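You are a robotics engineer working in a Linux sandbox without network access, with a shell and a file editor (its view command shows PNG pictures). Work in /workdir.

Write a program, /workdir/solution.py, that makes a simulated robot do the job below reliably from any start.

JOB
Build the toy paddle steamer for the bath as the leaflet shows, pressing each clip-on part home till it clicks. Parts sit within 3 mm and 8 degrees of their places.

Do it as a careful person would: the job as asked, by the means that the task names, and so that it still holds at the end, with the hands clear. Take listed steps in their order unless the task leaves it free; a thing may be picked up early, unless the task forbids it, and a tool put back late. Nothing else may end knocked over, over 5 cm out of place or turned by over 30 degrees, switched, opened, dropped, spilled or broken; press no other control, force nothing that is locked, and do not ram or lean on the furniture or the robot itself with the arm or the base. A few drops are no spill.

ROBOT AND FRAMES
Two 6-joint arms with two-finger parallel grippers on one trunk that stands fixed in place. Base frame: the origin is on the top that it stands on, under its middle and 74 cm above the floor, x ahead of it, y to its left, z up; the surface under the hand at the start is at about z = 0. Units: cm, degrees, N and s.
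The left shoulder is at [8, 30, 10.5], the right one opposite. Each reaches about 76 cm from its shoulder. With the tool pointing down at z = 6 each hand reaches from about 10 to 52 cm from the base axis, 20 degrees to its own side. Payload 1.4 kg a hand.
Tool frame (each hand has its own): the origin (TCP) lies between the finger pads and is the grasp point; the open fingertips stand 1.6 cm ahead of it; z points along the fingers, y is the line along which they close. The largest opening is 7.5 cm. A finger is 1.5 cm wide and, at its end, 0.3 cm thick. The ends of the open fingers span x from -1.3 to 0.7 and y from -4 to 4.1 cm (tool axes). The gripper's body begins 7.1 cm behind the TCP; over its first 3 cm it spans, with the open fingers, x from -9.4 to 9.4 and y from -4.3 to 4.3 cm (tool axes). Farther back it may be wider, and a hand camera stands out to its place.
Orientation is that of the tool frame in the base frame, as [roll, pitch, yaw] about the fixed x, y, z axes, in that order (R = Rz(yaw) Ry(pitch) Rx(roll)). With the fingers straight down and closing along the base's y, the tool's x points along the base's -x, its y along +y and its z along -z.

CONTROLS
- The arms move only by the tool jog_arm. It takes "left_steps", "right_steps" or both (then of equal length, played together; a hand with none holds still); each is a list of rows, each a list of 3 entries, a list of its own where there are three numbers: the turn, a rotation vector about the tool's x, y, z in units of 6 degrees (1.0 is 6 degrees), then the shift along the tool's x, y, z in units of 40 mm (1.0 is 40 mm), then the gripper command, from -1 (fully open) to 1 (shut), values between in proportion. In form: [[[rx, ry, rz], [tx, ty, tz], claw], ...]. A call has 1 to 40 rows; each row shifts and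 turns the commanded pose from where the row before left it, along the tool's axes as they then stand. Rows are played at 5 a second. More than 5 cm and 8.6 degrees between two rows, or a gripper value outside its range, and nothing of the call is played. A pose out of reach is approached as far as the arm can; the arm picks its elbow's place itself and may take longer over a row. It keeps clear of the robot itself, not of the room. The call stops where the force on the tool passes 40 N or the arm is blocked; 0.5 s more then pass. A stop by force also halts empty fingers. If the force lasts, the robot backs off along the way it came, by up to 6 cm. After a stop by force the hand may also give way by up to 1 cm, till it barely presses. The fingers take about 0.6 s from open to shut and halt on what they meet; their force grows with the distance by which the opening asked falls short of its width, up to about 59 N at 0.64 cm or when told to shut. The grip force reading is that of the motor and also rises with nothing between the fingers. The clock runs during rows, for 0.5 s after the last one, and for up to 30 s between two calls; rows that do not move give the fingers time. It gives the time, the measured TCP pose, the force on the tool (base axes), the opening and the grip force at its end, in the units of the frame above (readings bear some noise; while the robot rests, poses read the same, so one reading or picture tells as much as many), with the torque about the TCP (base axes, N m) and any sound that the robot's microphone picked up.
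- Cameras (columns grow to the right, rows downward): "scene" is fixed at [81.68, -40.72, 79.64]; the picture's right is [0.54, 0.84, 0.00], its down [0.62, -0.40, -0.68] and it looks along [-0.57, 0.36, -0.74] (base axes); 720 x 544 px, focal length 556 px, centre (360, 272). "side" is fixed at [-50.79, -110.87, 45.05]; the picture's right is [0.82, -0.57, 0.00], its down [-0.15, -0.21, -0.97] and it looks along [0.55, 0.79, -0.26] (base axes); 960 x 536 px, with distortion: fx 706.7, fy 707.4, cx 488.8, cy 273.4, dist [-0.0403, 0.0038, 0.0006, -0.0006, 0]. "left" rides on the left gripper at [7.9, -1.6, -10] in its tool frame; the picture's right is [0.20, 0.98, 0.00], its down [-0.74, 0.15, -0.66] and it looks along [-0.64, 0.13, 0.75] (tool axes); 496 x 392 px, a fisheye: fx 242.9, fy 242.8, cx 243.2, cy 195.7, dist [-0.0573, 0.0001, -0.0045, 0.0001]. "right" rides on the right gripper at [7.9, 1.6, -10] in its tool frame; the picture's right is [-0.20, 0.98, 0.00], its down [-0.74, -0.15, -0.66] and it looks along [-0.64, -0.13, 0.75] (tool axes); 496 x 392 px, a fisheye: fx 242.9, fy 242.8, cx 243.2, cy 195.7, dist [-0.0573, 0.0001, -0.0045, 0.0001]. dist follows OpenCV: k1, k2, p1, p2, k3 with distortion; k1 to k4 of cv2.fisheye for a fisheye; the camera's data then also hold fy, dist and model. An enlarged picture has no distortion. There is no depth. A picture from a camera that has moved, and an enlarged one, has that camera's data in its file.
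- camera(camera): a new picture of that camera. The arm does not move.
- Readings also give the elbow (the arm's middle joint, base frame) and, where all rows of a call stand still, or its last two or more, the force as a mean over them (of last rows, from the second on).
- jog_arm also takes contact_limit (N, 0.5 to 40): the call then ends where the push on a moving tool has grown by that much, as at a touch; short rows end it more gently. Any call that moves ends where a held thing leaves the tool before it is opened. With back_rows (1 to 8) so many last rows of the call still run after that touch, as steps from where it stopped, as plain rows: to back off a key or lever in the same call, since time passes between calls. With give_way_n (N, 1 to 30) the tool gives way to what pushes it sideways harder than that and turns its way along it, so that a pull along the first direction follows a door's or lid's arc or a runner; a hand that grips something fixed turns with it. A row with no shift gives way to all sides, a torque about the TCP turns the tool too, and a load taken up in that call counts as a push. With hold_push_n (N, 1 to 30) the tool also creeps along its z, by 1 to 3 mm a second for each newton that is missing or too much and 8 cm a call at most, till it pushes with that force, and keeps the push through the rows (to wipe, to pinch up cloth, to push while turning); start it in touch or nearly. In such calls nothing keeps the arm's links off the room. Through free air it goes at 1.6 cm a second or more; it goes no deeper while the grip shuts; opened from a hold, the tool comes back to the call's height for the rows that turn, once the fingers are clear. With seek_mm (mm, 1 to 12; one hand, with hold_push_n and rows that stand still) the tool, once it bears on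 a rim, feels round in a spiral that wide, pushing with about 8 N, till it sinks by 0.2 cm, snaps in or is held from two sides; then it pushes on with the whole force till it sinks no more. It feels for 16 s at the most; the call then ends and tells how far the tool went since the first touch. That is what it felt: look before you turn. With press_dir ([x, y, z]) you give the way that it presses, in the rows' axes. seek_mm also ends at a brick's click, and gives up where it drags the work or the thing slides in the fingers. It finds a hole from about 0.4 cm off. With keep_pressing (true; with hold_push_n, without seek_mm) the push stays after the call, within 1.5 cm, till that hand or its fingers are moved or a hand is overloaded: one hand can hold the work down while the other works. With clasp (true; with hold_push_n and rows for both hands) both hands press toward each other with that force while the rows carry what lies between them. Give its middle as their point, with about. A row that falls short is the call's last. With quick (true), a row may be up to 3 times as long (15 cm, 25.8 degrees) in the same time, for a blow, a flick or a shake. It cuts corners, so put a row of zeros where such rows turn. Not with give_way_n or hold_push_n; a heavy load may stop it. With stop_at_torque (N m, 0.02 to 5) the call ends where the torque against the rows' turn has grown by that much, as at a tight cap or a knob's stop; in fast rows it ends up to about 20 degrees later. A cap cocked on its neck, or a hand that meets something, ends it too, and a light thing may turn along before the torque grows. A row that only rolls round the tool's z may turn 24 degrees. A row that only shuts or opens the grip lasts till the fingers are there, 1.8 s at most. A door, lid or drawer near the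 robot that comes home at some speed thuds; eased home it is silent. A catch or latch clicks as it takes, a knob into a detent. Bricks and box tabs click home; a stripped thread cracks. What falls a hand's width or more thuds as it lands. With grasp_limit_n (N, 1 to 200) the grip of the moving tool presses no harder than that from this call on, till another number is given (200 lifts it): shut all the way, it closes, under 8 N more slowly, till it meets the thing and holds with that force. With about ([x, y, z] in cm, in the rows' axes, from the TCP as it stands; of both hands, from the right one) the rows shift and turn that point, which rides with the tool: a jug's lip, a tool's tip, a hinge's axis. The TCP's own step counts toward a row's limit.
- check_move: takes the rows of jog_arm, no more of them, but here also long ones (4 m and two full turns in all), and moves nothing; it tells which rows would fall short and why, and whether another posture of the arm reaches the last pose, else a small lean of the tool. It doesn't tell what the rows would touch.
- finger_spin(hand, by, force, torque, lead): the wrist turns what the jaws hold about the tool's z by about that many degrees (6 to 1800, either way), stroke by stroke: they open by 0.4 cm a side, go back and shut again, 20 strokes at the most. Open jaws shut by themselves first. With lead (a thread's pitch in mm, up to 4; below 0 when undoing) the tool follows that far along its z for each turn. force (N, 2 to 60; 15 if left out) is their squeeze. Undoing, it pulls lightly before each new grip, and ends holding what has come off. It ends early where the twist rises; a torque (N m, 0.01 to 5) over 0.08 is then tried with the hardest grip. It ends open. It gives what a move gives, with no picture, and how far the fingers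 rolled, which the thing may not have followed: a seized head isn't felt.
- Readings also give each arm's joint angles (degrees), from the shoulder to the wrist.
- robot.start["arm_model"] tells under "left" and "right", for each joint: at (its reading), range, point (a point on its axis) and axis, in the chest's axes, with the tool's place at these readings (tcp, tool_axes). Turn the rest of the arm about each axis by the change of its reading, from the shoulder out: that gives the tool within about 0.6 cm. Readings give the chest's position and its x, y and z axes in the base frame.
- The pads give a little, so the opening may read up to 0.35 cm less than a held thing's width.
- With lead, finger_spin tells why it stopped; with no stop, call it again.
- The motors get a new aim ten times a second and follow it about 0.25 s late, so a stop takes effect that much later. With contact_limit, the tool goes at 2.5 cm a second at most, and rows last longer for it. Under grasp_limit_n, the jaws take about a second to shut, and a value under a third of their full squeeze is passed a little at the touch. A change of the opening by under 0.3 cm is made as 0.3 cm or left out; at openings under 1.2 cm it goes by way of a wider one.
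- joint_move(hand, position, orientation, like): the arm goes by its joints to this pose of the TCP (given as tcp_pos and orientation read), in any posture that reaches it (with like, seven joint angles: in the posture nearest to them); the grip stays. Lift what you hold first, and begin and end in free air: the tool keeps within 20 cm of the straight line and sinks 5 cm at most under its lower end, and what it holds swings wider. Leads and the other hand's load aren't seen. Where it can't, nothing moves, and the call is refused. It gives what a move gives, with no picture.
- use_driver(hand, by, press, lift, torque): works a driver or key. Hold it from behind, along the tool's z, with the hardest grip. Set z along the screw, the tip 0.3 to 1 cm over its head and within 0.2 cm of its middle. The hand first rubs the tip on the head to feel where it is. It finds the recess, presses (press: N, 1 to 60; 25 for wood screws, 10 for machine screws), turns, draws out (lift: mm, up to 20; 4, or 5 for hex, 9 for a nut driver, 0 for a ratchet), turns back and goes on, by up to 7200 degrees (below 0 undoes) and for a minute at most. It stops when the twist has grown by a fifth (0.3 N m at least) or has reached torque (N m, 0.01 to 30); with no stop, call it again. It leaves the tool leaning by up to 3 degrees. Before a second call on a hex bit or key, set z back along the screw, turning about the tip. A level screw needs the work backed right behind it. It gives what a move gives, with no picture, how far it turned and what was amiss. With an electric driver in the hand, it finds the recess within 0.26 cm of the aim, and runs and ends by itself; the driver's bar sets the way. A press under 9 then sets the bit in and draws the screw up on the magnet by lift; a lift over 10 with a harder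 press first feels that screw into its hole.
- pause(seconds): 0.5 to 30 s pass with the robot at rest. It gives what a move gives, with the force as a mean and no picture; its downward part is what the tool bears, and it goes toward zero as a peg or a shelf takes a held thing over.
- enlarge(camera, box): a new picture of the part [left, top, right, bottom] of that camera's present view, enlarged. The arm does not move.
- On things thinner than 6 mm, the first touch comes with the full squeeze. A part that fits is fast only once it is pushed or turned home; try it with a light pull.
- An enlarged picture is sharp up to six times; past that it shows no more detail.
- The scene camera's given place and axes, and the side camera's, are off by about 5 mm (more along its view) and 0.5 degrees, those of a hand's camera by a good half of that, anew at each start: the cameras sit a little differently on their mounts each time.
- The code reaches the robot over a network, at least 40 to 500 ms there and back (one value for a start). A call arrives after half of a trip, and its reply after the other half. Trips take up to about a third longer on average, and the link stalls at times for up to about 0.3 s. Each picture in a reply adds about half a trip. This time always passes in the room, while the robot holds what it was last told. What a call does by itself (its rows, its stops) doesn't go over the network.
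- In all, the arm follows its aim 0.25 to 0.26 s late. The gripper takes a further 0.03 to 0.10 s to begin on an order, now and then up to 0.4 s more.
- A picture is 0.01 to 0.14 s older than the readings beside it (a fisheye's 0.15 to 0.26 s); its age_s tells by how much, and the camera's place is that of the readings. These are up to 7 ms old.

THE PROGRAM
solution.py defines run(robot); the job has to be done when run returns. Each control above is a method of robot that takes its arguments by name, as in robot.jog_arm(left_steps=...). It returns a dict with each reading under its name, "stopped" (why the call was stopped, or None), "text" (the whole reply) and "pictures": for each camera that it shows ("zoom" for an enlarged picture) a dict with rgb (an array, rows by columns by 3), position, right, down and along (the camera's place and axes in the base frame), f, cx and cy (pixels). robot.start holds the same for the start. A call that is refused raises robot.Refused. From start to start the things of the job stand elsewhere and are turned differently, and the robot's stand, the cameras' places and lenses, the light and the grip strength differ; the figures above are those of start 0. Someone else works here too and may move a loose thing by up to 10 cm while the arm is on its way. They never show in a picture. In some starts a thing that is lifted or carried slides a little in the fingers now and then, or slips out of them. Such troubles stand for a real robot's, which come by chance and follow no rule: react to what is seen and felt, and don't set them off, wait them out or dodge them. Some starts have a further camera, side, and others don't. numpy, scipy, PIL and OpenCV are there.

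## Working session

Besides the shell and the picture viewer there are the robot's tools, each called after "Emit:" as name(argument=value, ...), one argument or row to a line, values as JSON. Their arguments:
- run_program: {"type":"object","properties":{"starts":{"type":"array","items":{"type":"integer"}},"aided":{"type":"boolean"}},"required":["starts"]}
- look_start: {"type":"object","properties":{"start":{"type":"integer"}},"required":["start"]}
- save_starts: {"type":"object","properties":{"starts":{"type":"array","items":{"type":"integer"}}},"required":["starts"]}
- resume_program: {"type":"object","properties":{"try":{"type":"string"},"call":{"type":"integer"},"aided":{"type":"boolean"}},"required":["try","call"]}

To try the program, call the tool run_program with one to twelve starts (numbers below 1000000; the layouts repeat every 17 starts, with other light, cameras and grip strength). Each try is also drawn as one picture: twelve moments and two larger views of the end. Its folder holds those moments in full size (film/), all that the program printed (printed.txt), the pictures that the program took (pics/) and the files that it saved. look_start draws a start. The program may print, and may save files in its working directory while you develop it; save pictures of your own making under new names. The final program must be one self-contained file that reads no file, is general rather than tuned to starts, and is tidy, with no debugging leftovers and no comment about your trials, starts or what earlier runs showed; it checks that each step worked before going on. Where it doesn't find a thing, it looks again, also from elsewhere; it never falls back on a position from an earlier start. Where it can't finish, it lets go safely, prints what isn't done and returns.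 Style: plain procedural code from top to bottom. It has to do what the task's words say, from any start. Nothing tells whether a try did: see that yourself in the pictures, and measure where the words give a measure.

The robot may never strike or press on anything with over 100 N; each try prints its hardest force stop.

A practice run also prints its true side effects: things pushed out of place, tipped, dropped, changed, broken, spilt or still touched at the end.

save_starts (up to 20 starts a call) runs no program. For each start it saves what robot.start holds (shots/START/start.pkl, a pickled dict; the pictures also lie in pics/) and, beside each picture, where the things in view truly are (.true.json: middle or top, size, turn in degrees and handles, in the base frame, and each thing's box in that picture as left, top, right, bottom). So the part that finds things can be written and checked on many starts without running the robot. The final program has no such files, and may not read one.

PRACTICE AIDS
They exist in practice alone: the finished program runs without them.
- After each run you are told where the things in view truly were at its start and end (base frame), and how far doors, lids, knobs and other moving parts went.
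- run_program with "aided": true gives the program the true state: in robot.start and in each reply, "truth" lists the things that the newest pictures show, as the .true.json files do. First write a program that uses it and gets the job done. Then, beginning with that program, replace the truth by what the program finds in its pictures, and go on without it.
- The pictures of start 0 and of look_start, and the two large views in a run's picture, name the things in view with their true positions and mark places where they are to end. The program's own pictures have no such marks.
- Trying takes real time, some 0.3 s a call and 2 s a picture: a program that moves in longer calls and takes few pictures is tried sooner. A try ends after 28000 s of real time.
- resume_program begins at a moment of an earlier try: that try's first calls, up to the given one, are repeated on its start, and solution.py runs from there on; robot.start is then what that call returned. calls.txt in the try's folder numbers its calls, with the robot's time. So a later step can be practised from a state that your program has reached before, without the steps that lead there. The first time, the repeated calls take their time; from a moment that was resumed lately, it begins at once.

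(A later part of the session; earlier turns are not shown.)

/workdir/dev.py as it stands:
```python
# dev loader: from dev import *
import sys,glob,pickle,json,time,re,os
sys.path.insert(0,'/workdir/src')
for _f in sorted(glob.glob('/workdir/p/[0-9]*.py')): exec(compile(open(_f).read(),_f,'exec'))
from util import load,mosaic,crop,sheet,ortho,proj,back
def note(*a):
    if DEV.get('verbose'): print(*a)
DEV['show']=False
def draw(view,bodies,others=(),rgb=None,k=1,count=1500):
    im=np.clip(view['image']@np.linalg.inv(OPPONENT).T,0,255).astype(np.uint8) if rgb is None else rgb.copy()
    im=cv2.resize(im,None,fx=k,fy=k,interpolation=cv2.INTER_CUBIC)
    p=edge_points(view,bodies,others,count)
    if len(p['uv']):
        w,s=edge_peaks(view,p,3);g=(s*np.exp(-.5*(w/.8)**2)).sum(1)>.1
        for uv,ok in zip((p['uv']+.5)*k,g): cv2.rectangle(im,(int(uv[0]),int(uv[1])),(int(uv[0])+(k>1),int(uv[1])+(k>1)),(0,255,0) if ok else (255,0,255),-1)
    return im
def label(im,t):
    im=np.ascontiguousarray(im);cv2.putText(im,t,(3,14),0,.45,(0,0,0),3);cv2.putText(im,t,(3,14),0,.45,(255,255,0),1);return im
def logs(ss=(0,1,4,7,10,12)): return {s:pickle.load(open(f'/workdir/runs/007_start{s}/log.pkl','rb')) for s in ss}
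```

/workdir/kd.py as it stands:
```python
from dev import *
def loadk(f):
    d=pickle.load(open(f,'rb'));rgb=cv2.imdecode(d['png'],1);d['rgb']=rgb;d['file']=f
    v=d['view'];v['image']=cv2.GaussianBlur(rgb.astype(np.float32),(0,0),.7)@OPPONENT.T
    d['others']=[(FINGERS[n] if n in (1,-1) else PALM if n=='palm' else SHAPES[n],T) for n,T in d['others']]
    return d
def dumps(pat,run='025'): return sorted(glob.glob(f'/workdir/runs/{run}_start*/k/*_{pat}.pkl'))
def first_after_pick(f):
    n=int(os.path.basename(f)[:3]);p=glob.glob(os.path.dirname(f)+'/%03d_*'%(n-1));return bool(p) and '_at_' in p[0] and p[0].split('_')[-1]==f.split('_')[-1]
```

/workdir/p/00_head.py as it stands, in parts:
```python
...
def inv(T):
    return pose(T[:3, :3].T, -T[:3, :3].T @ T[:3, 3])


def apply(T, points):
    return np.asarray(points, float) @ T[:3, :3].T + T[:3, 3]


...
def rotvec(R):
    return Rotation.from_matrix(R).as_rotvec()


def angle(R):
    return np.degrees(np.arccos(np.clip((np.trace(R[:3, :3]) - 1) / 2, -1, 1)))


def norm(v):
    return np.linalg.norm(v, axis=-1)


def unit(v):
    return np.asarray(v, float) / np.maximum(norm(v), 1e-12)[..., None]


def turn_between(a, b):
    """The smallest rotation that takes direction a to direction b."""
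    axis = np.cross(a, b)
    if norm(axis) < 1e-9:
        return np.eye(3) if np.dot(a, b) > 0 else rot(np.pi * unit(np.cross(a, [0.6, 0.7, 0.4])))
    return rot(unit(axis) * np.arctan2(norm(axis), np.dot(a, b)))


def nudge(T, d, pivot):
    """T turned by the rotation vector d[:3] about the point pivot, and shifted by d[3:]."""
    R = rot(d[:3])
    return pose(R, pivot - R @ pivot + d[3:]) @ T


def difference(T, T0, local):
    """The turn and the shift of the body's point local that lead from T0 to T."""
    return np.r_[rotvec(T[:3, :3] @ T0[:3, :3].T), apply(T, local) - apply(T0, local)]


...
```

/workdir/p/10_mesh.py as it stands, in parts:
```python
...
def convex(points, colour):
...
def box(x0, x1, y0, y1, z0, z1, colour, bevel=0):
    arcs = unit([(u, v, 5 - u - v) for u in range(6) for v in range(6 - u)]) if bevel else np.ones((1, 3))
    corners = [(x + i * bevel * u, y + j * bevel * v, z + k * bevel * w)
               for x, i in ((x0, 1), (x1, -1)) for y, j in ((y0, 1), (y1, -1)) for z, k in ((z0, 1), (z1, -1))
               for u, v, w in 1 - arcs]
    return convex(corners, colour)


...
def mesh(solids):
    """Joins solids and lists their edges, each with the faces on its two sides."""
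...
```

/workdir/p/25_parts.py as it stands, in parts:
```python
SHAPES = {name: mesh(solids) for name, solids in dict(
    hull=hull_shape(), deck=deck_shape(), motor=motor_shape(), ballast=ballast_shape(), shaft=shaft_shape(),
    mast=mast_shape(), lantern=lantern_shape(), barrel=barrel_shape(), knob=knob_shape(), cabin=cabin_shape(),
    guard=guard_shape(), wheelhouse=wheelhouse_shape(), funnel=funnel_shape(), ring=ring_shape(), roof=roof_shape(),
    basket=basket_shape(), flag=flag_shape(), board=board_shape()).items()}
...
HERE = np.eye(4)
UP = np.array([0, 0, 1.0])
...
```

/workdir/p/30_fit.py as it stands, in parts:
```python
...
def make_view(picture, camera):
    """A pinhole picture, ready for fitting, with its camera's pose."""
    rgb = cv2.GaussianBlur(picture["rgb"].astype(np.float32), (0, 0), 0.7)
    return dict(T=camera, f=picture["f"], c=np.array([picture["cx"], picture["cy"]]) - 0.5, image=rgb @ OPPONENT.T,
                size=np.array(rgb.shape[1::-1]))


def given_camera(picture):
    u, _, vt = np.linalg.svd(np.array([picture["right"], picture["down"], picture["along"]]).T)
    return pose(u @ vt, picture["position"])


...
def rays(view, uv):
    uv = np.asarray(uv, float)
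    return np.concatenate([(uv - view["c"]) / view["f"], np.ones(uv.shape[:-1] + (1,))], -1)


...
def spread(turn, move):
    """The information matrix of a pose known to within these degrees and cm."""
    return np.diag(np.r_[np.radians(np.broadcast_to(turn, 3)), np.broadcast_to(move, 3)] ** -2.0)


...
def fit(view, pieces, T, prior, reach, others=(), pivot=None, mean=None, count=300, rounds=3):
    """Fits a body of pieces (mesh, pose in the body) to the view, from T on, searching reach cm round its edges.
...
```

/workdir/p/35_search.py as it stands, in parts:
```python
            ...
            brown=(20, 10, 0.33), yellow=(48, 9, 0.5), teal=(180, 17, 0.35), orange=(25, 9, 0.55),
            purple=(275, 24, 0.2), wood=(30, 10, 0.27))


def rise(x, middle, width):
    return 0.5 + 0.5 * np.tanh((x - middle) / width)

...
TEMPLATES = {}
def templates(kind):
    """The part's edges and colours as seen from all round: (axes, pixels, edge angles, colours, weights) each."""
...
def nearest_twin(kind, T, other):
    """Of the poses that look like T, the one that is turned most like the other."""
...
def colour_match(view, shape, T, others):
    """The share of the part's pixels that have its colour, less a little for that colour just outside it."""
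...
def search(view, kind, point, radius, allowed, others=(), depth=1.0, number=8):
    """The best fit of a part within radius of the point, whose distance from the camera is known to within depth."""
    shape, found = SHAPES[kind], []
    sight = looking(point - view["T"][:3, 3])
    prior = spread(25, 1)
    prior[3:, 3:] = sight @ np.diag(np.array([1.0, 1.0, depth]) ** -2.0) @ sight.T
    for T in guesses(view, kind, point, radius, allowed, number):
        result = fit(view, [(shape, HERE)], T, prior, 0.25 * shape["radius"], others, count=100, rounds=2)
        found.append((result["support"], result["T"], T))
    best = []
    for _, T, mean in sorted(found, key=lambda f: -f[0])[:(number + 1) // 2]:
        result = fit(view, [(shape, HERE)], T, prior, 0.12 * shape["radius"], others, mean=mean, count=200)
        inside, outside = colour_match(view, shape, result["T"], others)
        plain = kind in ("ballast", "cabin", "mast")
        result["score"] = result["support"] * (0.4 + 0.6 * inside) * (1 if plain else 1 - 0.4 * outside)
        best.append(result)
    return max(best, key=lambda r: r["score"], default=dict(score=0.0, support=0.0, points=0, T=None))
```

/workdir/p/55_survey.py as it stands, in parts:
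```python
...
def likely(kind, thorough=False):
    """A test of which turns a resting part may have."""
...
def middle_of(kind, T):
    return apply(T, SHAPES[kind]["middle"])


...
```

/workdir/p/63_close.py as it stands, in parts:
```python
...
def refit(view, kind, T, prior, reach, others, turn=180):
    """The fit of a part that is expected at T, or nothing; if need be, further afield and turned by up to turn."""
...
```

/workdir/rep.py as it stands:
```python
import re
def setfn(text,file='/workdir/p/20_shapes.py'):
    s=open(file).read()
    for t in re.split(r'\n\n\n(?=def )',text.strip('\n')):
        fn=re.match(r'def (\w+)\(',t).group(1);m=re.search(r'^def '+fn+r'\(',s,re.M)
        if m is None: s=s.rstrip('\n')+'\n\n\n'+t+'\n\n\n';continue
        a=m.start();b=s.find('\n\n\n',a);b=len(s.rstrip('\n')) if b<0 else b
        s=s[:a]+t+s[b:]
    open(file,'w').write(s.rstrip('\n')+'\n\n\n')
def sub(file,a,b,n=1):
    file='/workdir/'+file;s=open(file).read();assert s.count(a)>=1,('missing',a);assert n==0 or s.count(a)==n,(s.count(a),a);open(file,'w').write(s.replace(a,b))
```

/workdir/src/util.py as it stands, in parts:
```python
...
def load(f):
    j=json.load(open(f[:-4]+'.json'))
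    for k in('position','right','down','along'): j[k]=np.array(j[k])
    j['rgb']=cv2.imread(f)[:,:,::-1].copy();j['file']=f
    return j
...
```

```bash
cd /workdir; cat > t54.py <<'EOF'
from dev import *
new=SHAPES['ballast'];plain=mesh([box(-1.29,1.29,-1.29,1.29,0,2.385,'steel')]);TT={}
for n,s in (('plain',plain),('new',new)):
    SHAPES['ballast']=s;TEMPLATES.clear();TT[n]=templates('ballast')
rows=[];ims=[]
for run in sorted(glob.glob('runs/03[45]_*')+glob.glob('runs/02[01]_*')):
    for l in open(run+'/log.txt'):
        m=re.search(r"#(\d+) .*identify \[(.*?)\] \[\('ballast', '(.*?)'\)\]",l)
        if not m: continue
        f=run+'/pics/%03d_zoom.png'%(int(m[1])+1)
        if not os.path.exists(f): continue
        p=load(f);P=np.array(m[2].split(),float);v=make_view(p,given_camera(p))
        point=apply(v['T'],unit(rays(v,v['size']/2))*norm(P-v['T'][:3,3]));out=[]
        for n,s in (('plain',plain),('new',new)):
            SHAPES['ballast']=s;TEMPLATES['ballast']=TT[n]
            r=search(v,'ballast',point,1.9,likely('ballast'),(),1.5);out.append((r['score'],norm(middle_of('ballast',r['T'])-v['T'][:3,3])/norm(P-v['T'][:3,3])))
        print(run[5:],m[1],m[3],'plain %.2f (%.2f) new %.2f (%.2f)'%(*out[0],*out[1]),'dist %.0f'%norm(P-v['T'][:3,3]))
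EOF
python t54.py
```

```text
020_start1 36 0.64 plain 0.39 (1.00) new 0.32 (1.04) dist 45
020_start4 30 0.61 plain 0.38 (1.02) new 0.31 (0.97) dist 28
020_start6 32 0.77 plain 0.37 (1.00) new 0.37 (0.98) dist 45
020_start7 36 0.84 plain 0.43 (1.06) new 0.38 (1.07) dist 49
020_start8 34 0.77 plain 0.35 (0.99) new 0.36 (1.08) dist 36
020_start9 35 0.68 plain 0.38 (0.98) new 0.30 (1.05) dist 38
021_start10 34 0.72 plain 0.31 (0.88) new 0.24 (1.06) dist 35
021_start11 35 0.76 plain 0.31 (1.03) new 0.26 (1.05) dist 39
021_start12 37 0.68 plain 0.03 (1.02) new 0.03 (0.99) dist 43
021_start13 49 0.41 plain 0.12 (0.97) new 0.10 (0.99) dist 42
021_start13 50 0.34 plain 0.10 (0.99) new 0.09 (1.05) dist 32
021_start13 51 0.61 plain 0.18 (1.01) new 0.27 (1.02) dist 38
021_start14 32 0.74 plain 0.36 (0.95) new 0.29 (0.95) dist 46
021_start15 35 0.61 plain 0.31 (0.99) new 0.37 (1.05) dist 36
021_start16 39 0.47 plain 0.34 (0.99) new 0.29 (1.04) dist 57
021_start16 40 0.86 plain 0.09 (1.00) new 0.09 (0.98) dist 43
034_start103 37 0.74 plain 0.40 (0.96) new 0.30 (0.93) dist 46
034_start103 146 0.31 plain 0.39 (1.04) new 0.33 (1.09) dist 40
034_start123 34 0.57 plain 0.40 (1.01) new 0.34 (1.18) dist 28
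034_start123 35 0.37 plain 0.29 (0.97) new 0.25 (1.04) dist 39
034_start123 36 0.34 plain 0.36 (1.02) new 0.31 (1.05) dist 42
034_start142 32 0.79 plain 0.40 (1.04) new 0.35 (1.00) dist 44
034_start160 42 0.87 plain 0.35 (1.00) new 0.28 (1.02) dist 49
034_start179 39 0.64 plain 0.42 (1.16) new 0.27 (0.98) dist 38
034_start197 37 0.59 plain 0.41 (1.00) new 0.27 (0.97) dist 35
034_start197 38 0.44 plain 0.56 (1.10) new 0.38 (0.94) dist 33
034_start197 39 0.35 plain 0.44 (1.04) new 0.65 (1.08) dist 43
034_start197 49 0.60 plain 0.20 (0.99) new 0.18 (1.02) dist 33
034_start197 50 0.42 plain 0.45 (0.94) new 0.41 (0.96) dist 31
034_start197 51 0.63 plain 0.42 (0.98) new 0.40 (1.08) dist 57
034_start197 204 0.40 plain 0.17 (0.92) new 0.18 (0.97) dist 22
034_start197 213 0.44 plain 0.38 (0.98) new 0.30 (0.93) dist 23
034_start197 214 0.29 plain 0.24 (1.02) new 0.23 (0.99) dist 22
034_start197 218 0.43 plain 0.13 (0.92) new 0.16 (0.99) dist 24
034_start197 226 0.44 plain 0.49 (0.98) new 0.29 (1.01) dist 24
034_start197 234 0.41 plain 0.51 (1.07) new 0.27 (1.04) dist 23
034_start197 241 0.42 plain 0.65 (1.01) new 0.65 (0.86) dist 26
034_start197 244 0.37 plain 0.40 (0.91) new 0.37 (1.01) dist 26
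034_start197 253 0.41 plain 0.58 (1.05) new 0.51 (1.16) dist 21
034_start197 254 0.48 plain 0.51 (1.11) new 0.29 (1.11) dist 21
034_start197 257 0.19 plain 0.51 (0.97) new 0.50 (0.93) dist 20
034_start197 267 0.64 plain 0.50 (1.08) new 0.29 (1.10) dist 25
034_start197 279 0.68 plain 0.33 (1.00) new 0.29 (1.03) dist 53
034_start215 39 0.71 plain 0.34 (0.92) new 0.26 (1.02) dist 39
034_start215 236 0.31 plain 0.43 (1.00) new 0.42 (0.90) dist 40
034_start215 237 0.65 plain 0.44 (1.10) new 0.45 (1.09) dist 45
034_start234 36 0.38 plain 0.33 (1.01) new 0.21 (1.02) dist 43
034_start234 37 0.39 plain 0.27 (0.98) new 0.29 (1.07) dist 32
034_start234 38 0.78 plain 0.08 (0.97) new 0.07 (1.02) dist 37
034_start270 34 0.70 plain 0.26 (1.02) new 0.18 (0.95) dist 36
034_start288 39 0.83 plain 0.39 (1.01) new 0.33 (0.98) dist 40
034_start301 42 0.76 plain 0.28 (0.98) new 0.27 (0.97) dist 43
035_start340 35 0.65 plain 0.35 (0.93) new 0.28 (1.13) dist 41
035_start359 31 0.59 plain 0.43 (0.93) new 0.32 (0.91) dist 30
035_start359 32 0.38 plain 0.42 (0.97) new 0.32 (1.00) dist 32
035_start359 33 0.34 plain 0.53 (1.01) new 0.49 (0.95) dist 37
035_start359 41 0.58 plain 0.09 (1.00) new 0.14 (1.00) dist 57
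035_start359 42 0.59 plain 0.20 (0.94) new 0.20 (0.83) dist 30
035_start359 43 0.30 plain 0.20 (1.07) new 0.12 (1.02) dist 33
035_start377 38 0.73 plain 0.34 (0.99) new 0.30 (0.99) dist 37
035_start396 41 0.74 plain 0.32 (0.99) new 0.28 (0.98) dist 49
035_start416 38 0.39 plain 0.30 (1.00) new 0.28 (0.92) dist 34
035_start416 39 0.71 plain 0.35 (0.88) new 0.20 (1.08) dist 37
035_start436 35 0.75 plain 0.45 (0.96) new 0.25 (0.92) dist 39
035_start436 462 0.57 plain 0.53 (0.84) new 0.50 (0.82) dist 16
035_start454 41 0.75 plain 0.22 (0.99) new 0.20 (1.02) dist 43
035_start454 424 0.52 plain 0.37 (1.31) new 0.24 (1.15) dist 14
035_start454 437 0.46 plain 0.69 (1.05) new 0.67 (1.00) dist 16
035_start469 32 0.28 plain 0.40 (1.05) new 0.30 (0.95) dist 43
035_start469 33 0.41 plain 0.08 (0.99) new 0.05 (1.01) dist 43
035_start469 34 0.73 plain 0.29 (1.01) new 0.20 (1.03) dist 35
035_start482 40 0.78 plain 0.39 (1.02) new 0.37 (0.97) dist 44
035_start500 38 0.84 plain 0.13 (1.01) new 0.09 (1.04) dist 49
035_start500 150 0.59 plain 0.14 (1.00) new 0.14 (0.95) dist 36
035_start500 155 0.63 plain 0.30 (1.05) new 0.26 (1.15) dist 38
035_start500 238 0.52 plain 0.53 (1.17) new 0.48 (1.01) dist 21
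035_start514 31 0.58 plain 0.30 (0.95) new 0.30 (0.96) dist 28
035_start514 33 0.57 plain 0.34 (0.98) new 0.26 (0.90) dist 28
035_start514 42 0.55 plain 0.36 (1.00) new 0.37 (1.00) dist 28
035_start514 43 0.41 plain 0.46 (1.04) new 0.43 (1.08) dist 49
035_start514 44 0.39 plain 0.36 (1.05) new 0.29 (0.99) dist 35
035_start514 49 0.66 plain 0.40 (1.04) new 0.35 (1.02) dist 28
035_start541 36 0.79 plain 0.32 (0.98) new 0.31 (1.04) dist 46
```

```bash
cd /workdir; cat >> dev.py <<'EOF'
def zooms(run):
    calls=[int(l.split()[0]) for l in open(run+'/calls.txt') if l.split()[-1]=='enlarge']
    fs=sorted(glob.glob(run+'/pics/*_zoom.png'),key=lambda f:int(os.path.basename(f).split('_')[0]))
    return dict(zip(calls,fs)) if len(calls)==len(fs) or len(fs)<len(calls) else {}
EOF
sed -i "s|f=run+'/pics/%03d_zoom.png'%(int(m\[1\])+1)|f=Z.get(int(m[1]),'none')|; s|    for l in open(run+'/log.txt'):|    Z=zooms(run)\n    for l in open(run+'/log.txt'):|" t54.py; python t54.py
```

```text
020_start1 36 0.64 plain 0.42 (0.93) new 0.38 (0.97) dist 45
020_start4 30 0.61 plain 0.77 (1.03) new 0.68 (1.15) dist 28
020_start5 35 0.66 plain 0.23 (0.97) new 0.27 (1.04) dist 49
020_start6 32 0.77 plain 0.28 (1.03) new 0.41 (0.98) dist 45
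020_start7 36 0.84 plain 0.30 (1.05) new 0.30 (1.02) dist 49
020_start8 34 0.77 plain 0.36 (1.00) new 0.32 (1.09) dist 36
020_start9 35 0.68 plain 0.43 (0.97) new 0.39 (0.99) dist 38
021_start10 34 0.72 plain 0.41 (1.11) new 0.70 (0.99) dist 35
021_start11 35 0.76 plain 0.27 (1.01) new 0.33 (1.15) dist 39
021_start12 37 0.68 plain 0.21 (1.00) new 0.23 (1.01) dist 43
021_start13 49 0.41 plain 0.12 (1.01) new 0.08 (1.00) dist 42
021_start13 50 0.34 plain 0.43 (1.12) new 0.41 (1.06) dist 32
021_start13 51 0.61 plain 0.77 (1.01) new 0.64 (0.99) dist 38
021_start14 32 0.74 plain 0.33 (1.00) new 0.30 (0.99) dist 46
021_start15 35 0.61 plain 0.38 (1.01) new 0.36 (0.92) dist 36
021_start16 39 0.47 plain 0.60 (1.07) new 0.50 (1.04) dist 57
021_start16 40 0.86 plain 0.28 (0.98) new 0.32 (1.12) dist 43
034_start103 37 0.74 plain 0.32 (0.92) new 0.33 (1.06) dist 46
034_start103 146 0.31 plain 0.31 (1.03) new 0.11 (1.08) dist 26
034_start103 147 0.70 plain 0.79 (1.01) new 0.64 (0.97) dist 30
034_start123 34 0.57 plain 0.71 (1.02) new 0.70 (1.17) dist 28
034_start123 35 0.37 plain 0.47 (1.03) new 0.44 (0.94) dist 39
034_start123 36 0.34 plain 0.43 (0.95) new 0.34 (1.02) dist 42
034_start123 44 0.60 plain 0.37 (1.06) new 0.43 (0.95) dist 28
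034_start142 32 0.79 plain 0.52 (1.02) new 0.46 (1.07) dist 44
034_start160 42 0.87 plain 0.33 (0.95) new 0.31 (0.99) dist 49
034_start179 39 0.64 plain 0.73 (1.02) new 0.74 (0.98) dist 38
034_start197 37 0.59 plain 0.74 (1.01) new 0.61 (0.93) dist 35
034_start197 38 0.44 plain 0.46 (0.98) new 0.38 (0.94) dist 33
034_start197 39 0.35 plain 0.28 (1.03) new 0.21 (1.01) dist 43
034_start197 49 0.60 plain 0.74 (1.03) new 0.71 (0.98) dist 33
034_start197 50 0.42 plain 0.50 (1.02) new 0.42 (0.99) dist 31
034_start197 51 0.63 plain 0.06 (1.00) new 0.05 (1.00) dist 57
034_start197 204 0.40 plain 0.51 (1.06) new 0.31 (1.10) dist 22
034_start197 213 0.44 plain 0.53 (1.05) new 0.34 (1.07) dist 27
034_start197 214 0.29 plain 0.37 (1.02) new 0.34 (0.98) dist 27
034_start197 215 0.43 plain 0.52 (1.22) new 0.42 (1.19) dist 26
034_start197 218 0.43 plain 0.44 (0.98) new 0.27 (1.13) dist 23
034_start197 222 0.40 plain 0.51 (1.10) new 0.27 (1.05) dist 22
034_start197 226 0.44 plain 0.38 (1.09) new 0.28 (1.09) dist 23
034_start197 230 0.38 plain 0.51 (1.03) new 0.29 (1.02) dist 22
034_start197 234 0.41 plain 0.51 (1.04) new 0.28 (1.05) dist 26
034_start197 235 0.31 plain 0.48 (0.96) new 0.31 (0.95) dist 37
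034_start197 236 0.36 plain 0.47 (0.97) new 0.31 (0.95) dist 37
034_start197 237 0.18 plain 0.33 (1.02) new 0.26 (1.03) dist 24
034_start197 241 0.42 plain 0.39 (0.99) new 0.40 (1.17) dist 23
034_start197 244 0.37 plain 0.40 (1.00) new 0.41 (0.96) dist 23
034_start197 247 0.30 plain 0.35 (1.12) new 0.33 (0.97) dist 23
034_start197 251 0.40 plain 0.51 (0.97) new 0.43 (1.01) dist 27
034_start197 252 0.45 plain 0.41 (1.14) new 0.36 (1.03) dist 25
034_start197 253 0.41 plain 0.41 (0.95) new 0.35 (0.93) dist 26
034_start197 254 0.48 plain 0.42 (1.15) new 0.35 (0.99) dist 25
034_start197 257 0.19 plain 0.14 (0.93) new 0.14 (0.91) dist 23
034_start197 260 0.42 plain 0.32 (1.11) new 0.24 (1.14) dist 23
034_start197 264 0.40 plain 0.51 (1.00) new 0.28 (1.05) dist 22
034_start197 267 0.64 plain 0.73 (0.99) new 0.60 (0.94) dist 36
034_start197 279 0.68 plain 0.75 (0.99) new 0.74 (0.95) dist 24
034_start215 39 0.71 plain 0.34 (0.94) new 0.31 (1.02) dist 39
034_start215 236 0.31 plain 0.32 (1.03) new 0.30 (1.03) dist 27
034_start215 237 0.65 plain 0.82 (0.97) new 0.77 (0.93) dist 33
034_start234 36 0.38 plain 0.10 (0.98) new 0.06 (0.98) dist 43
034_start234 37 0.39 plain 0.47 (1.08) new 0.43 (1.07) dist 32
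034_start234 38 0.78 plain 0.83 (1.03) new 0.74 (1.02) dist 37
034_start252 36 0.79 plain 0.34 (0.97) new 0.31 (1.04) dist 46
034_start270 34 0.70 plain 0.34 (1.12) new 0.29 (1.05) dist 36
034_start288 39 0.83 plain 0.35 (0.99) new 0.32 (1.06) dist 40
034_start301 42 0.76 plain 0.30 (0.97) new 0.25 (1.02) dist 43
034_start301 265 0.67 plain 0.76 (0.98) new 0.73 (0.95) dist 24
035_start340 35 0.65 plain 0.39 (1.02) new 0.35 (1.06) dist 41
035_start359 31 0.59 plain 0.73 (1.00) new 0.70 (0.97) dist 30
035_start359 32 0.38 plain 0.36 (1.10) new 0.31 (1.16) dist 32
035_start359 33 0.34 plain 0.37 (0.95) new 0.34 (0.97) dist 37
035_start359 41 0.58 plain 0.12 (1.01) new 0.19 (0.99) dist 57
035_start359 42 0.59 plain 0.34 (1.03) new 0.31 (1.08) dist 30
035_start359 43 0.30 plain 0.36 (1.09) new 0.30 (1.07) dist 33
035_start359 47 0.69 plain 0.27 (1.03) new 0.23 (1.01) dist 37
035_start377 38 0.73 plain 0.28 (0.97) new 0.25 (0.98) dist 37
035_start396 41 0.74 plain 0.08 (0.98) new 0.09 (1.00) dist 49
035_start416 38 0.39 plain 0.34 (0.94) new 0.22 (1.00) dist 34
035_start416 39 0.71 plain 0.35 (0.88) new 0.40 (1.10) dist 37
035_start436 35 0.75 plain 0.37 (1.03) new 0.32 (1.01) dist 39
035_start436 451 0.53 plain 0.72 (1.06) new 0.60 (1.04) dist 23
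035_start436 462 0.57 plain 0.71 (0.95) new 0.69 (0.93) dist 24
035_start454 41 0.75 plain 0.24 (0.97) new 0.20 (1.00) dist 43
035_start454 373 0.63 plain 0.77 (0.88) new 0.63 (0.96) dist 22
035_start454 424 0.52 plain 0.53 (0.92) new 0.43 (1.05) dist 22
035_start454 437 0.46 plain 0.53 (0.98) new 0.43 (0.88) dist 23
035_start454 448 0.51 plain 0.55 (0.99) new 0.36 (0.95) dist 22
035_start469 32 0.28 plain 0.34 (0.99) new 0.29 (1.00) dist 43
035_start469 33 0.41 plain 0.14 (1.00) new 0.20 (0.96) dist 43
035_start469 34 0.73 plain 0.80 (0.98) new 0.75 (0.97) dist 35
035_start482 40 0.78 plain 0.47 (1.06) new 0.45 (0.98) dist 44
035_start500 38 0.84 plain 0.31 (1.07) new 0.30 (0.94) dist 49
035_start500 150 0.59 plain 0.74 (0.97) new 0.73 (0.95) dist 27
035_start500 151 0.60 plain 0.74 (0.97) new 0.73 (0.95) dist 27
035_start500 152 0.60 plain 0.74 (0.96) new 0.73 (0.94) dist 27
035_start500 155 0.63 plain 0.79 (0.99) new 0.73 (0.98) dist 23
035_start500 238 0.52 plain 0.65 (1.05) new 0.63 (1.02) dist 22
035_start514 31 0.58 plain 0.73 (1.01) new 0.67 (1.09) dist 28
035_start514 32 0.34 plain 0.35 (1.04) new 0.32 (1.12) dist 42
035_start514 33 0.57 plain 0.37 (1.06) new 0.35 (1.04) dist 28
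035_start514 42 0.55 plain 0.68 (0.98) new 0.61 (1.00) dist 28
035_start514 43 0.41 plain 0.50 (1.03) new 0.53 (1.09) dist 49
035_start514 44 0.39 plain 0.28 (1.00) new 0.26 (1.00) dist 35
035_start514 49 0.66 plain 0.51 (1.04) new 0.65 (1.00) dist 34
035_start541 36 0.79 plain 0.34 (1.00) new 0.33 (1.05) dist 46
```

```bash
cd /workdir; python - <<'EOF'
from rep import *
sub('p/35_search.py','''        plain = kind in ("ballast", "cabin", "mast")
        result["score"] = result["support"] * (0.4 + 0.6 * inside) * (1 if plain else 1 - 0.4 * outside)
''','''        result["score"] = result["support"] * (0.4 + 0.6 * inside) * PALE.get(kind, 1 - 0.4 * outside)
''')
sub('p/35_search.py','''            purple=(275, 24, 0.2), wood=(30, 10, 0.27))
''','''            purple=(275, 24, 0.2), wood=(30, 10, 0.27))

# The parts that have much the colour of what lies round them, and a weight that makes up for faint edges.
PALE = dict(ballast=1.1, cabin=1, mast=1)
''')
EOF
cat > t55.py <<'EOF'
from kd import *
new=SHAPES['ballast'];plain=mesh([box(-1.29,1.29,-1.29,1.29,0,2.385,'steel')]);TT={}
for n,s in (('plain',plain),('new',new)):
    SHAPES['ballast']=s;TEMPLATES.clear();TT[n]=templates('ballast')
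pat=sys.argv[1];out={'plain':[],'new':[]};names=[]
for f in [f for r in('034','035') for f in dumps(pat+'_ballast',r)]:
    d=loadk(f);v=d['view'];E=d['expected'];names.append(f)
    for n,s in (('plain',plain),('new',new)):
        SHAPES['ballast']=s;TEMPLATES['ballast']=TT[n]
        if pat=='hand':
            axes=np.kron(np.eye(2),d['tool'][:3,:3]);prior=axes@spread((.2,3,.2),(.1,.04,.1))@axes.T
            r=refit(v,'ballast',E,prior,.4,d['others'],100)
            if not r: out[n].append((0,9,9,9));continue
            off=middle_of('ballast',r['T'])-middle_of('ballast',E);sight=unit(middle_of('ballast',E)-v['T'][:3,3])
            out[n].append((r['support'],off@sight,norm(np.cross(off,sight)),angle(inv(E)@r['T'])))
        else:
            free=refit(v,'ballast',E,spread(4,.3),.4,d['others']);prior=spread(1+14*np.abs(E[:3,2]),(.02,.02,.1))
            near=max((fit(v,[(s,HERE)],T,prior,.2,d['others'],np.zeros(3),E,500) for T in [E]+([free['T']] if free else [])),key=lambda r:r['support'])
            off=difference(nearest_twin('ballast',near['T'],E),E,np.zeros(3))
            out[n].append((near['support'],free['support'] if free else 0,norm(off[3:]/(.3,.3,.4)),np.degrees(norm(off[:3])),colour_match(v,s,near['T'],d['others'])[0]))
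for n,o in out.items(): print(n,len(o));print(np.percentile(np.array(o),[2,10,50,90,98],axis=0).T)
for f,a,b in zip(names,out['plain'],out['new']):
    if pat=='on' or b[0]<.52 or abs(b[1])>.4: print(f[14:],np.array(a),np.array(b))
EOF
python t55.py hand > /tmp/a1.txt & python t55.py on > /tmp/a2.txt; wait; cat /tmp/a1.txt /tmp/a2.txt
```

```text
plain 168
[[ 0.57  0.66  0.77  0.84  0.88]
 [-0.55 -0.21  0.1   0.42  1.03]
 [ 0.    0.01  0.04  0.14  0.34]
 [ 0.11  0.36  1.35  3.74 13.06]]
new 168
[[ 0.5   0.61  0.71  0.76  0.78]
 [-0.95 -0.5  -0.3  -0.08  0.2 ]
 [ 0.01  0.02  0.05  0.12  0.21]
 [ 0.43  0.6   1.7   3.95  7.98]]
034_start103/k/018_hand_ballast.pkl [ 0.82 -0.02  0.01  0.78] [ 0.73 -0.52  0.06  0.8 ]
034_start103/k/020_hand_ballast.pkl [ 0.79 -0.    0.02  0.39] [ 0.74 -0.47  0.04  0.86]
034_start123/k/017_hand_ballast.pkl [ 0.74 -0.06  0.04  0.69] [ 0.65 -0.43  0.06  1.02]
034_start142/k/030_hand_ballast.pkl [ 0.71 -0.46  0.06  2.64] [ 0.74 -0.53  0.02  3.67]
034_start160/k/016_hand_ballast.pkl [ 0.7  -0.13  0.06  2.97] [ 0.59 -0.58  0.04  1.86]
034_start179/k/016_hand_ballast.pkl [0.83 0.18 0.   0.18] [ 0.68 -0.43  0.05  0.94]
034_start215/k/037_hand_ballast.pkl [0.77 0.01 0.05 0.75] [ 0.57 -0.5   0.09  1.77]
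034_start215/k/038_hand_ballast.pkl [0.78 0.09 0.01 1.84] [ 0.6  -0.5   0.04  0.61]
034_start215/k/040_hand_ballast.pkl [0.78 0.13 0.01 0.29] [ 0.75 -0.5   0.04  0.99]
034_start234/k/015_hand_ballast.pkl [0.63 0.1  0.02 0.5 ] [ 0.61 -0.45  0.04  1.7 ]
034_start234/k/022_hand_ballast.pkl [ 0.79 -0.04  0.02  0.58] [ 0.77 -0.56  0.05  3.03]
034_start234/k/023_hand_ballast.pkl [ 0.72 -0.21  0.05  2.01] [ 0.69 -0.45  0.04  1.18]
034_start252/k/014_hand_ballast.pkl [0.83 0.01 0.04 1.34] [ 0.72 -0.47  0.04  1.12]
034_start252/k/016_hand_ballast.pkl [0.84 0.   0.02 1.21] [ 0.72 -0.41  0.05  0.81]
034_start288/k/015_hand_ballast.pkl [ 0.8  -0.02  0.01  0.93] [ 0.73 -0.44  0.05  0.77]
034_start301/k/021_hand_ballast.pkl [0.78 0.12 0.08 1.51] [ 0.68 -0.4   0.08  1.53]
034_start301/k/022_hand_ballast.pkl [0.75 0.01 0.05 1.81] [ 0.81 -0.47  0.    1.74]
034_start301/k/023_hand_ballast.pkl [0.73 0.03 0.01 0.27] [ 0.67 -0.44  0.05  2.01]
034_start301/k/024_hand_ballast.pkl [ 0.76 -0.3   0.04  2.13] [ 0.71 -0.43  0.05  2.1 ]
034_start301/k/026_hand_ballast.pkl [ 0.71 -0.37  0.04  2.36] [ 0.68 -0.45  0.05  2.03]
035_start359/k/021_hand_ballast.pkl [ 0.75 -0.13  0.06  2.07] [ 0.71 -0.44  0.07  0.73]
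035_start359/k/024_hand_ballast.pkl [ 0.89 -0.01  0.05  3.32] [ 0.6  -0.44  0.08  1.9 ]
035_start396/k/013_hand_ballast.pkl [0.7  0.08 0.01 1.59] [ 0.71 -0.5   0.06  2.48]
035_start396/k/029_hand_ballast.pkl [ 0.75 -0.08  0.03  2.02] [ 0.76 -0.49  0.06  5.24]
035_start396/k/036_hand_ballast.pkl [0.8  0.11 0.01 1.91] [ 0.72 -0.44  0.04  1.8 ]
035_start396/k/037_hand_ballast.pkl [ 0.8  -0.22  0.05  1.35] [ 0.74 -0.43  0.03  0.62]
035_start416/k/022_hand_ballast.pkl [0.57 0.15 0.03 1.52] [ 0.48 -0.03  0.05  0.98]
035_start416/k/029_hand_ballast.pkl [0.79 0.1  0.03 3.04] [ 0.69 -0.41  0.04  2.36]
035_start416/k/030_hand_ballast.pkl [ 0.66 -0.29  0.03  1.35] [ 0.78 -0.41  0.05  0.91]
035_start416/k/033_hand_ballast.pkl [ 0.88 -0.12  0.1   0.48] [0 9 9 9]
035_start436/k/042_hand_ballast.pkl [ 0.8  -0.84  0.11  5.08] [ 0.79 -1.02  0.09  5.21]
035_start436/k/052_hand_ballast.pkl [0.65 0.07 0.03 2.45] [ 0.72 -0.47  0.02  2.77]
035_start436/k/061_hand_ballast.pkl [ 0.77 -0.59  0.24 11.43] [ 0.76 -0.79  0.04  2.02]
035_start436/k/104_hand_ballast.pkl [ 0.81 -0.18  0.34 13.9 ] [ 0.7  -1.26  0.17  6.79]
035_start436/k/105_hand_ballast.pkl [0.78 0.08 0.01 0.7 ] [ 0.74 -1.03  0.12  5.23]
035_start436/k/107_hand_ballast.pkl [ 0.87 -0.    0.01  0.83] [ 0.58 -0.59  0.04  1.45]
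035_start436/k/122_hand_ballast.pkl [ 0.77 -0.79  0.11  1.01] [ 0.74 -1.15  0.13  5.65]
035_start454/k/031_hand_ballast.pkl [ 0.69 -0.03  0.03  1.89] [ 0.75 -0.43  0.02  1.26]
035_start454/k/081_hand_ballast.pkl [ 0.76 -0.29  0.04  1.04] [ 0.64 -0.54  0.04  2.18]
035_start500/k/038_hand_ballast.pkl [ 0.74 -0.67  0.12  2.9 ] [ 0.75 -0.8   0.11  3.21]
035_start500/k/049_hand_ballast.pkl [ 0.6   1.28  0.47 21.07] [0.46 0.25 0.02 2.51]
035_start500/k/050_hand_ballast.pkl [0 9 9 9] [ 0.47 -0.35  0.09  2.97]
035_start514/k/013_hand_ballast.pkl [0.62 0.06 0.03 0.47] [ 0.68 -0.53  0.06  0.85]
035_start541/k/013_hand_ballast.pkl [0.71 0.21 0.01 1.48] [ 0.64 -0.47  0.04  0.5 ]
035_start541/k/014_hand_ballast.pkl [ 0.83 -0.26  0.01  2.05] [ 0.71 -0.7   0.05  1.36]
035_start541/k/015_hand_ballast.pkl [0.83 0.   0.02 1.18] [ 0.69 -0.43  0.05  0.69]
035_start541/k/016_hand_ballast.pkl [0.71 0.25 0.03 0.98] [ 0.66 -0.42  0.04  0.92]
035_start541/k/017_hand_ballast.pkl [ 0.84 -0.25  0.01  1.98] [ 0.72 -0.76  0.07  1.37]
035_start541/k/018_hand_ballast.pkl [ 0.85 -0.01  0.01  0.67] [ 0.73 -0.45  0.05  0.58]
035_start541/k/019_hand_ballast.pkl [ 0.84 -0.02  0.02  1.29] [ 0.7  -0.47  0.04  0.77]
plain 30
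[[0.03 0.75 0.81 0.85 0.86]
 [0.   0.75 0.81 0.86 0.86]
 [0.06 0.21 0.4  0.74 1.98]
 [0.5  0.83 2.09 3.22 3.77]
 [0.4  0.51 0.64 0.98 1.  ]]
new 30
[[0.02 0.64 0.73 0.8  0.84]
 [0.   0.53 0.73 0.8  0.84]
 [0.06 0.28 0.49 0.72 0.87]
 [0.19 0.47 0.87 2.38 2.72]
 [0.42 0.51 0.64 0.99 1.  ]]
034_start103/k/023_on_ballast.pkl [0.81 0.81 0.22 1.37 0.78] [0.79 0.79 0.28 0.68 0.8 ]
034_start123/k/020_on_ballast.pkl [0.79 0.85 0.42 3.54 0.97] [0.8  0.84 0.48 2.43 1.  ]
034_start142/k/034_on_ballast.pkl [0.85 0.86 0.44 2.46 0.67] [0.65 0.66 0.32 0.43 0.66]
034_start160/k/020_on_ballast.pkl [0.84 0.85 0.51 3.21 0.52] [0.77 0.77 0.88 2.9  0.51]
034_start179/k/018_on_ballast.pkl [0.79 0.8  0.4  0.72 0.69] [0.78 0.78 0.49 0.25 0.71]
034_start197/k/050_on_ballast.pkl [0.83 0.84 0.45 2.74 0.65] [0.75 0.74 0.3  0.12 0.65]
034_start215/k/041_on_ballast.pkl [0.71 0.71 0.5  4.09 0.39] [0.67 0.57 0.86 2.37 0.4 ]
034_start234/k/025_on_ballast.pkl [0.8  0.78 0.68 2.44 0.64] [0.65 0.57 0.62 0.85 0.62]
034_start252/k/019_on_ballast.pkl [0.8  0.8  0.37 1.46 0.41] [0.81 0.8  0.5  0.48 0.44]
034_start270/k/023_on_ballast.pkl [0.76 0.75 0.5  0.99 0.51] [0.66 0.65 0.52 0.53 0.52]
034_start288/k/020_on_ballast.pkl [0.81 0.8  0.34 0.57 0.49] [0.75 0.75 0.49 0.8  0.5 ]
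034_start301/k/028_on_ballast.pkl [0.77 0.76 0.44 1.7  0.58] [0.68 0.54 0.72 0.81 0.57]
035_start340/k/021_on_ballast.pkl [0.81 0.81 0.35 1.   0.54] [0.79 0.78 0.3  1.01 0.54]
035_start359/k/025_on_ballast.pkl [0.83 0.84 0.26 1.66 1.  ] [0.84 0.84 0.28 1.72 0.99]
035_start377/k/017_on_ballast.pkl [0.82 0.82 0.56 2.04 0.55] [0.68 0.69 0.71 0.72 0.54]
035_start396/k/039_on_ballast.pkl [0.81 0.8  0.34 3.32 0.67] [0.74 0.74 0.52 1.4  0.68]
035_start396/k/062_on_ballast.pkl [0.02 0.   0.05 2.12 1.  ] [0.02 0.   0.04 2.29 1.  ]
035_start396/k/065_on_ballast.pkl [0.03 0.   0.07 0.4  1.  ] [0.03 0.   0.07 1.23 1.  ]
035_start416/k/034_on_ballast.pkl [0.82 0.82 0.32 1.15 0.87] [0.75 0.76 0.34 2.6  0.85]
035_start436/k/133_on_ballast.pkl [0.86 0.86 0.32 1.82 0.6 ] [0.68 0.51 0.27 0.88 0.6 ]
035_start454/k/034_on_ballast.pkl [0.77 0.77 0.16 2.09 0.59] [0.72 0.72 0.5  1.96 0.6 ]
035_start454/k/049_on_ballast.pkl [0.86 0.86 1.97 2.54 0.94] [0.8  0.8  0.39 0.7  0.94]
035_start454/k/050_on_ballast.pkl [0.86 0.86 1.99 2.65 0.94] [0.8  0.74 0.33 0.74 0.94]
035_start454/k/083_on_ballast.pkl [0.77 0.77 0.39 2.88 0.57] [0.63 0.64 0.48 0.72 0.57]
035_start469/k/033_on_ballast.pkl [0.8  0.8  1.23 0.85 0.76] [0.73 0.72 0.42 0.67 0.77]
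035_start469/k/034_on_ballast.pkl [0.84 0.85 0.36 2.1  0.93] [0.84 0.8  0.77 2.05 0.94]
035_start482/k/017_on_ballast.pkl [0.81 0.81 0.55 1.65 0.53] [0.68 0.69 0.68 1.59 0.54]
035_start500/k/067_on_ballast.pkl [0.82 0.81 0.38 2.79 0.63] [0.66 0.65 0.49 1.13 0.63]
035_start514/k/023_on_ballast.pkl [0.78 0.81 0.42 2.85 0.62] [0.65 0.66 0.62 0.76 0.61]
035_start541/k/020_on_ballast.pkl [0.79 0.79 0.36 2.11 0.66] [0.79 0.79 0.52 1.42 0.65]
```

```bash
cd /workdir; grep -n "sharp" p/10_mesh.py; cat > t56.py <<'EOF'
from kd import *
def cham(c,a,h):
    corners=np.array([(x,y,z) for x in(-1,1) for y in(-1,1) for z in(-1,1)])
    return mesh([convex((corners[:,None]*((a,a,h)-c*(1-np.eye(3)))+(0,0,1.19)).reshape(-1,3),'steel')])
def rnd(c,a,h):
    corners=np.array([(x,y,z) for x in(-1,1) for y in(-1,1) for z in(-1,1)])
    dirs=np.vstack([np.eye(3),unit(1-np.eye(3))])
    return mesh([convex((corners[:,None]*(np.array((a,a,h))-c+c*dirs)+(0,0,1.19)).reshape(-1,3),'steel')])
M=dict(plain=mesh([box(-1.29,1.29,-1.29,1.29,0,2.385,'steel')]),c11=cham(.11,1.29,1.19),c9=cham(.09,1.29,1.19),c12=cham(.12,1.31,1.21),c10=cham(.1,1.3,1.2),c13=cham(.13,1.32,1.22),r11=rnd(.11,1.29,1.19),r10=rnd(.1,1.3,1.2))
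search=lambda *a,**k:dict(score=0)
out={k:[] for k in M}
if sys.argv[1]=='hand':
  for f in [f for r in('034','035') for f in dumps('hand_ballast',r)]:
    if not first_after_pick(f) or '436' in f or '500' in f: continue
    d=loadk(f);v=d['view'];E=d['expected']
    for n,s in M.items():
        SHAPES['ballast']=s
        axes=np.kron(np.eye(2),d['tool'][:3,:3]);prior=axes@spread((.2,3,.2),(.1,.04,.1))@axes.T
        r=refit(v,'ballast',E,prior,.4,d['others'],100)
        if not r: out[n].append((0,9,9));continue
        off=middle_of('ballast',r['T'])-middle_of('ballast',E);sight=unit(middle_of('ballast',E)-v['T'][:3,3])
        out[n].append((r['support'],off@sight,angle(inv(E)@r['T'])))
else:
  fs=[f for r in('034','035') for f in dumps('at_ballast',r) if '396' not in f or int(os.path.basename(f)[:3])<60]
  for f in fs[::2]:
    d=loadk(f);T=d['expected'];v=d['view']
    k=np.abs(T[2,:3]).argmax();up=T[:3,k]*np.sign(T[2,k]);mid=middle_of('ballast',T)
    if np.degrees(np.arccos(min(up[2],1)))>11: continue
    b=apply(inv(d['boat']),mid)
    if -38<b[0]<37 and -19.6<b[1]<7.6 and not(abs(b[0])<13 and abs(b[1])<5): g=.9
    elif b[0]<-40.7 or b[0]>39.7 or b[1]<-22.3 or b[1]>10.2: g=0
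    else: continue
    z=g+(1.19 if k==2 else 1.29);sight=unit(mid-v['T'][:3,3])
    T=nudge(T,np.r_[rotvec(turn_between(up,UP)),sight*(z-mid[2])/sight[2]],mid)
    for n,s in M.items():
        SHAPES['ballast']=s
        r=refit(v,'ballast',T,spread(5,(d['reach'],d['reach'],.3)),d['reach'],d['others'],10)
        if r is None: out[n].append((0,9,9));continue
        out[n].append((r['support'],(middle_of('ballast',r['T'])[2]-z)/sight[2],np.degrees(np.arccos(min(np.abs(r['T'][2,:3]).max(),1)))))
for n,o in out.items():
    o=np.array(o);print('%-6s'%n,len(o),'support',np.percentile(o[:,0],[5,50]),'depth',np.percentile(o[:,1],[2,10,50,90,98]),'tilt',np.percentile(o[:,2],[50,90,98]))
EOF
python t56.py hand > /tmp/a1.txt & python t56.py at > /tmp/a2.txt; wait; cat /tmp/a1.txt /tmp/a2.txt
```

```text
102:    sharp = (bend < 0.94) | (C[EF[:, 0]] != C[EF[:, 1]]) | (EF[:, 0] == EF[:, 1])
103:    keep = sharp | (bend < 0.9999)
105:    return dict(V=V, F=F, C=C, N=N, area=norm(cross) / 2, E=E[keep], EF=EF[keep], sharp=sharp[keep],
plain  32 support [0.62 0.71] depth [-0.13 -0.01  0.31  0.44  0.96] tilt [ 1.37  3.63 25.88]
c11    32 support [0.58 0.69] depth [-0.53 -0.4  -0.2  -0.02  0.28] tilt [1.63 3.53 6.62]
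c9     32 support [0.57 0.69] depth [-0.46 -0.33 -0.1   0.08  0.43] tilt [1.64 3.35 8.41]
c12    32 support [0.59 0.7 ] depth [-0.49 -0.22 -0.04  0.16  0.59] tilt [1.81 3.67 7.95]
c10    32 support [0.58 0.7 ] depth [-0.39 -0.27 -0.04  0.14  0.46] tilt [1.65 3.45 6.5 ]
c13    32 support [0.58 0.68] depth [-0.42 -0.18  0.01  0.24  0.69] tilt [1.59 3.84 9.88]
r11    32 support [0.56 0.63] depth [-0.4  -0.34 -0.19  0.04  0.28] tilt [1.36 3.33 6.  ]
r10    32 support [0.56 0.64] depth [-0.25 -0.18 -0.02  0.25  0.41] tilt [1.46 3.27 6.74]
plain  123 support [0.59 0.73] depth [-0.09  0.24  0.86  1.81  2.63] tilt [ 2.98 10.16 16.53]
c11    123 support [0.54 0.7 ] depth [-0.64 -0.28 -0.01  0.3   0.7 ] tilt [2.21 4.8  9.53]
c9     123 support [0.53 0.67] depth [-0.49 -0.14  0.2   0.62  1.43] tilt [ 2.37  8.78 12.96]
c12    123 support [0.52 0.69] depth [-0.39 -0.05  0.2   0.57  1.07] tilt [ 1.72  4.91 12.44]
c10    123 support [0.53 0.68] depth [-0.41 -0.05  0.25  0.54  1.9 ] tilt [ 2.13  5.54 10.91]
c13    123 support [0.52 0.67] depth [-0.33  0.01  0.26  0.6   1.05] tilt [ 1.85  6.01 11.2 ]
r11    123 support [0.56 0.66] depth [-0.51 -0.22  0.07  0.74  1.36] tilt [ 2.51  8.68 10.61]
r10    123 support [0.55 0.66] depth [-0.33 -0.06  0.31  1.01  1.69] tilt [ 2.83  7.45 10.59]
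```

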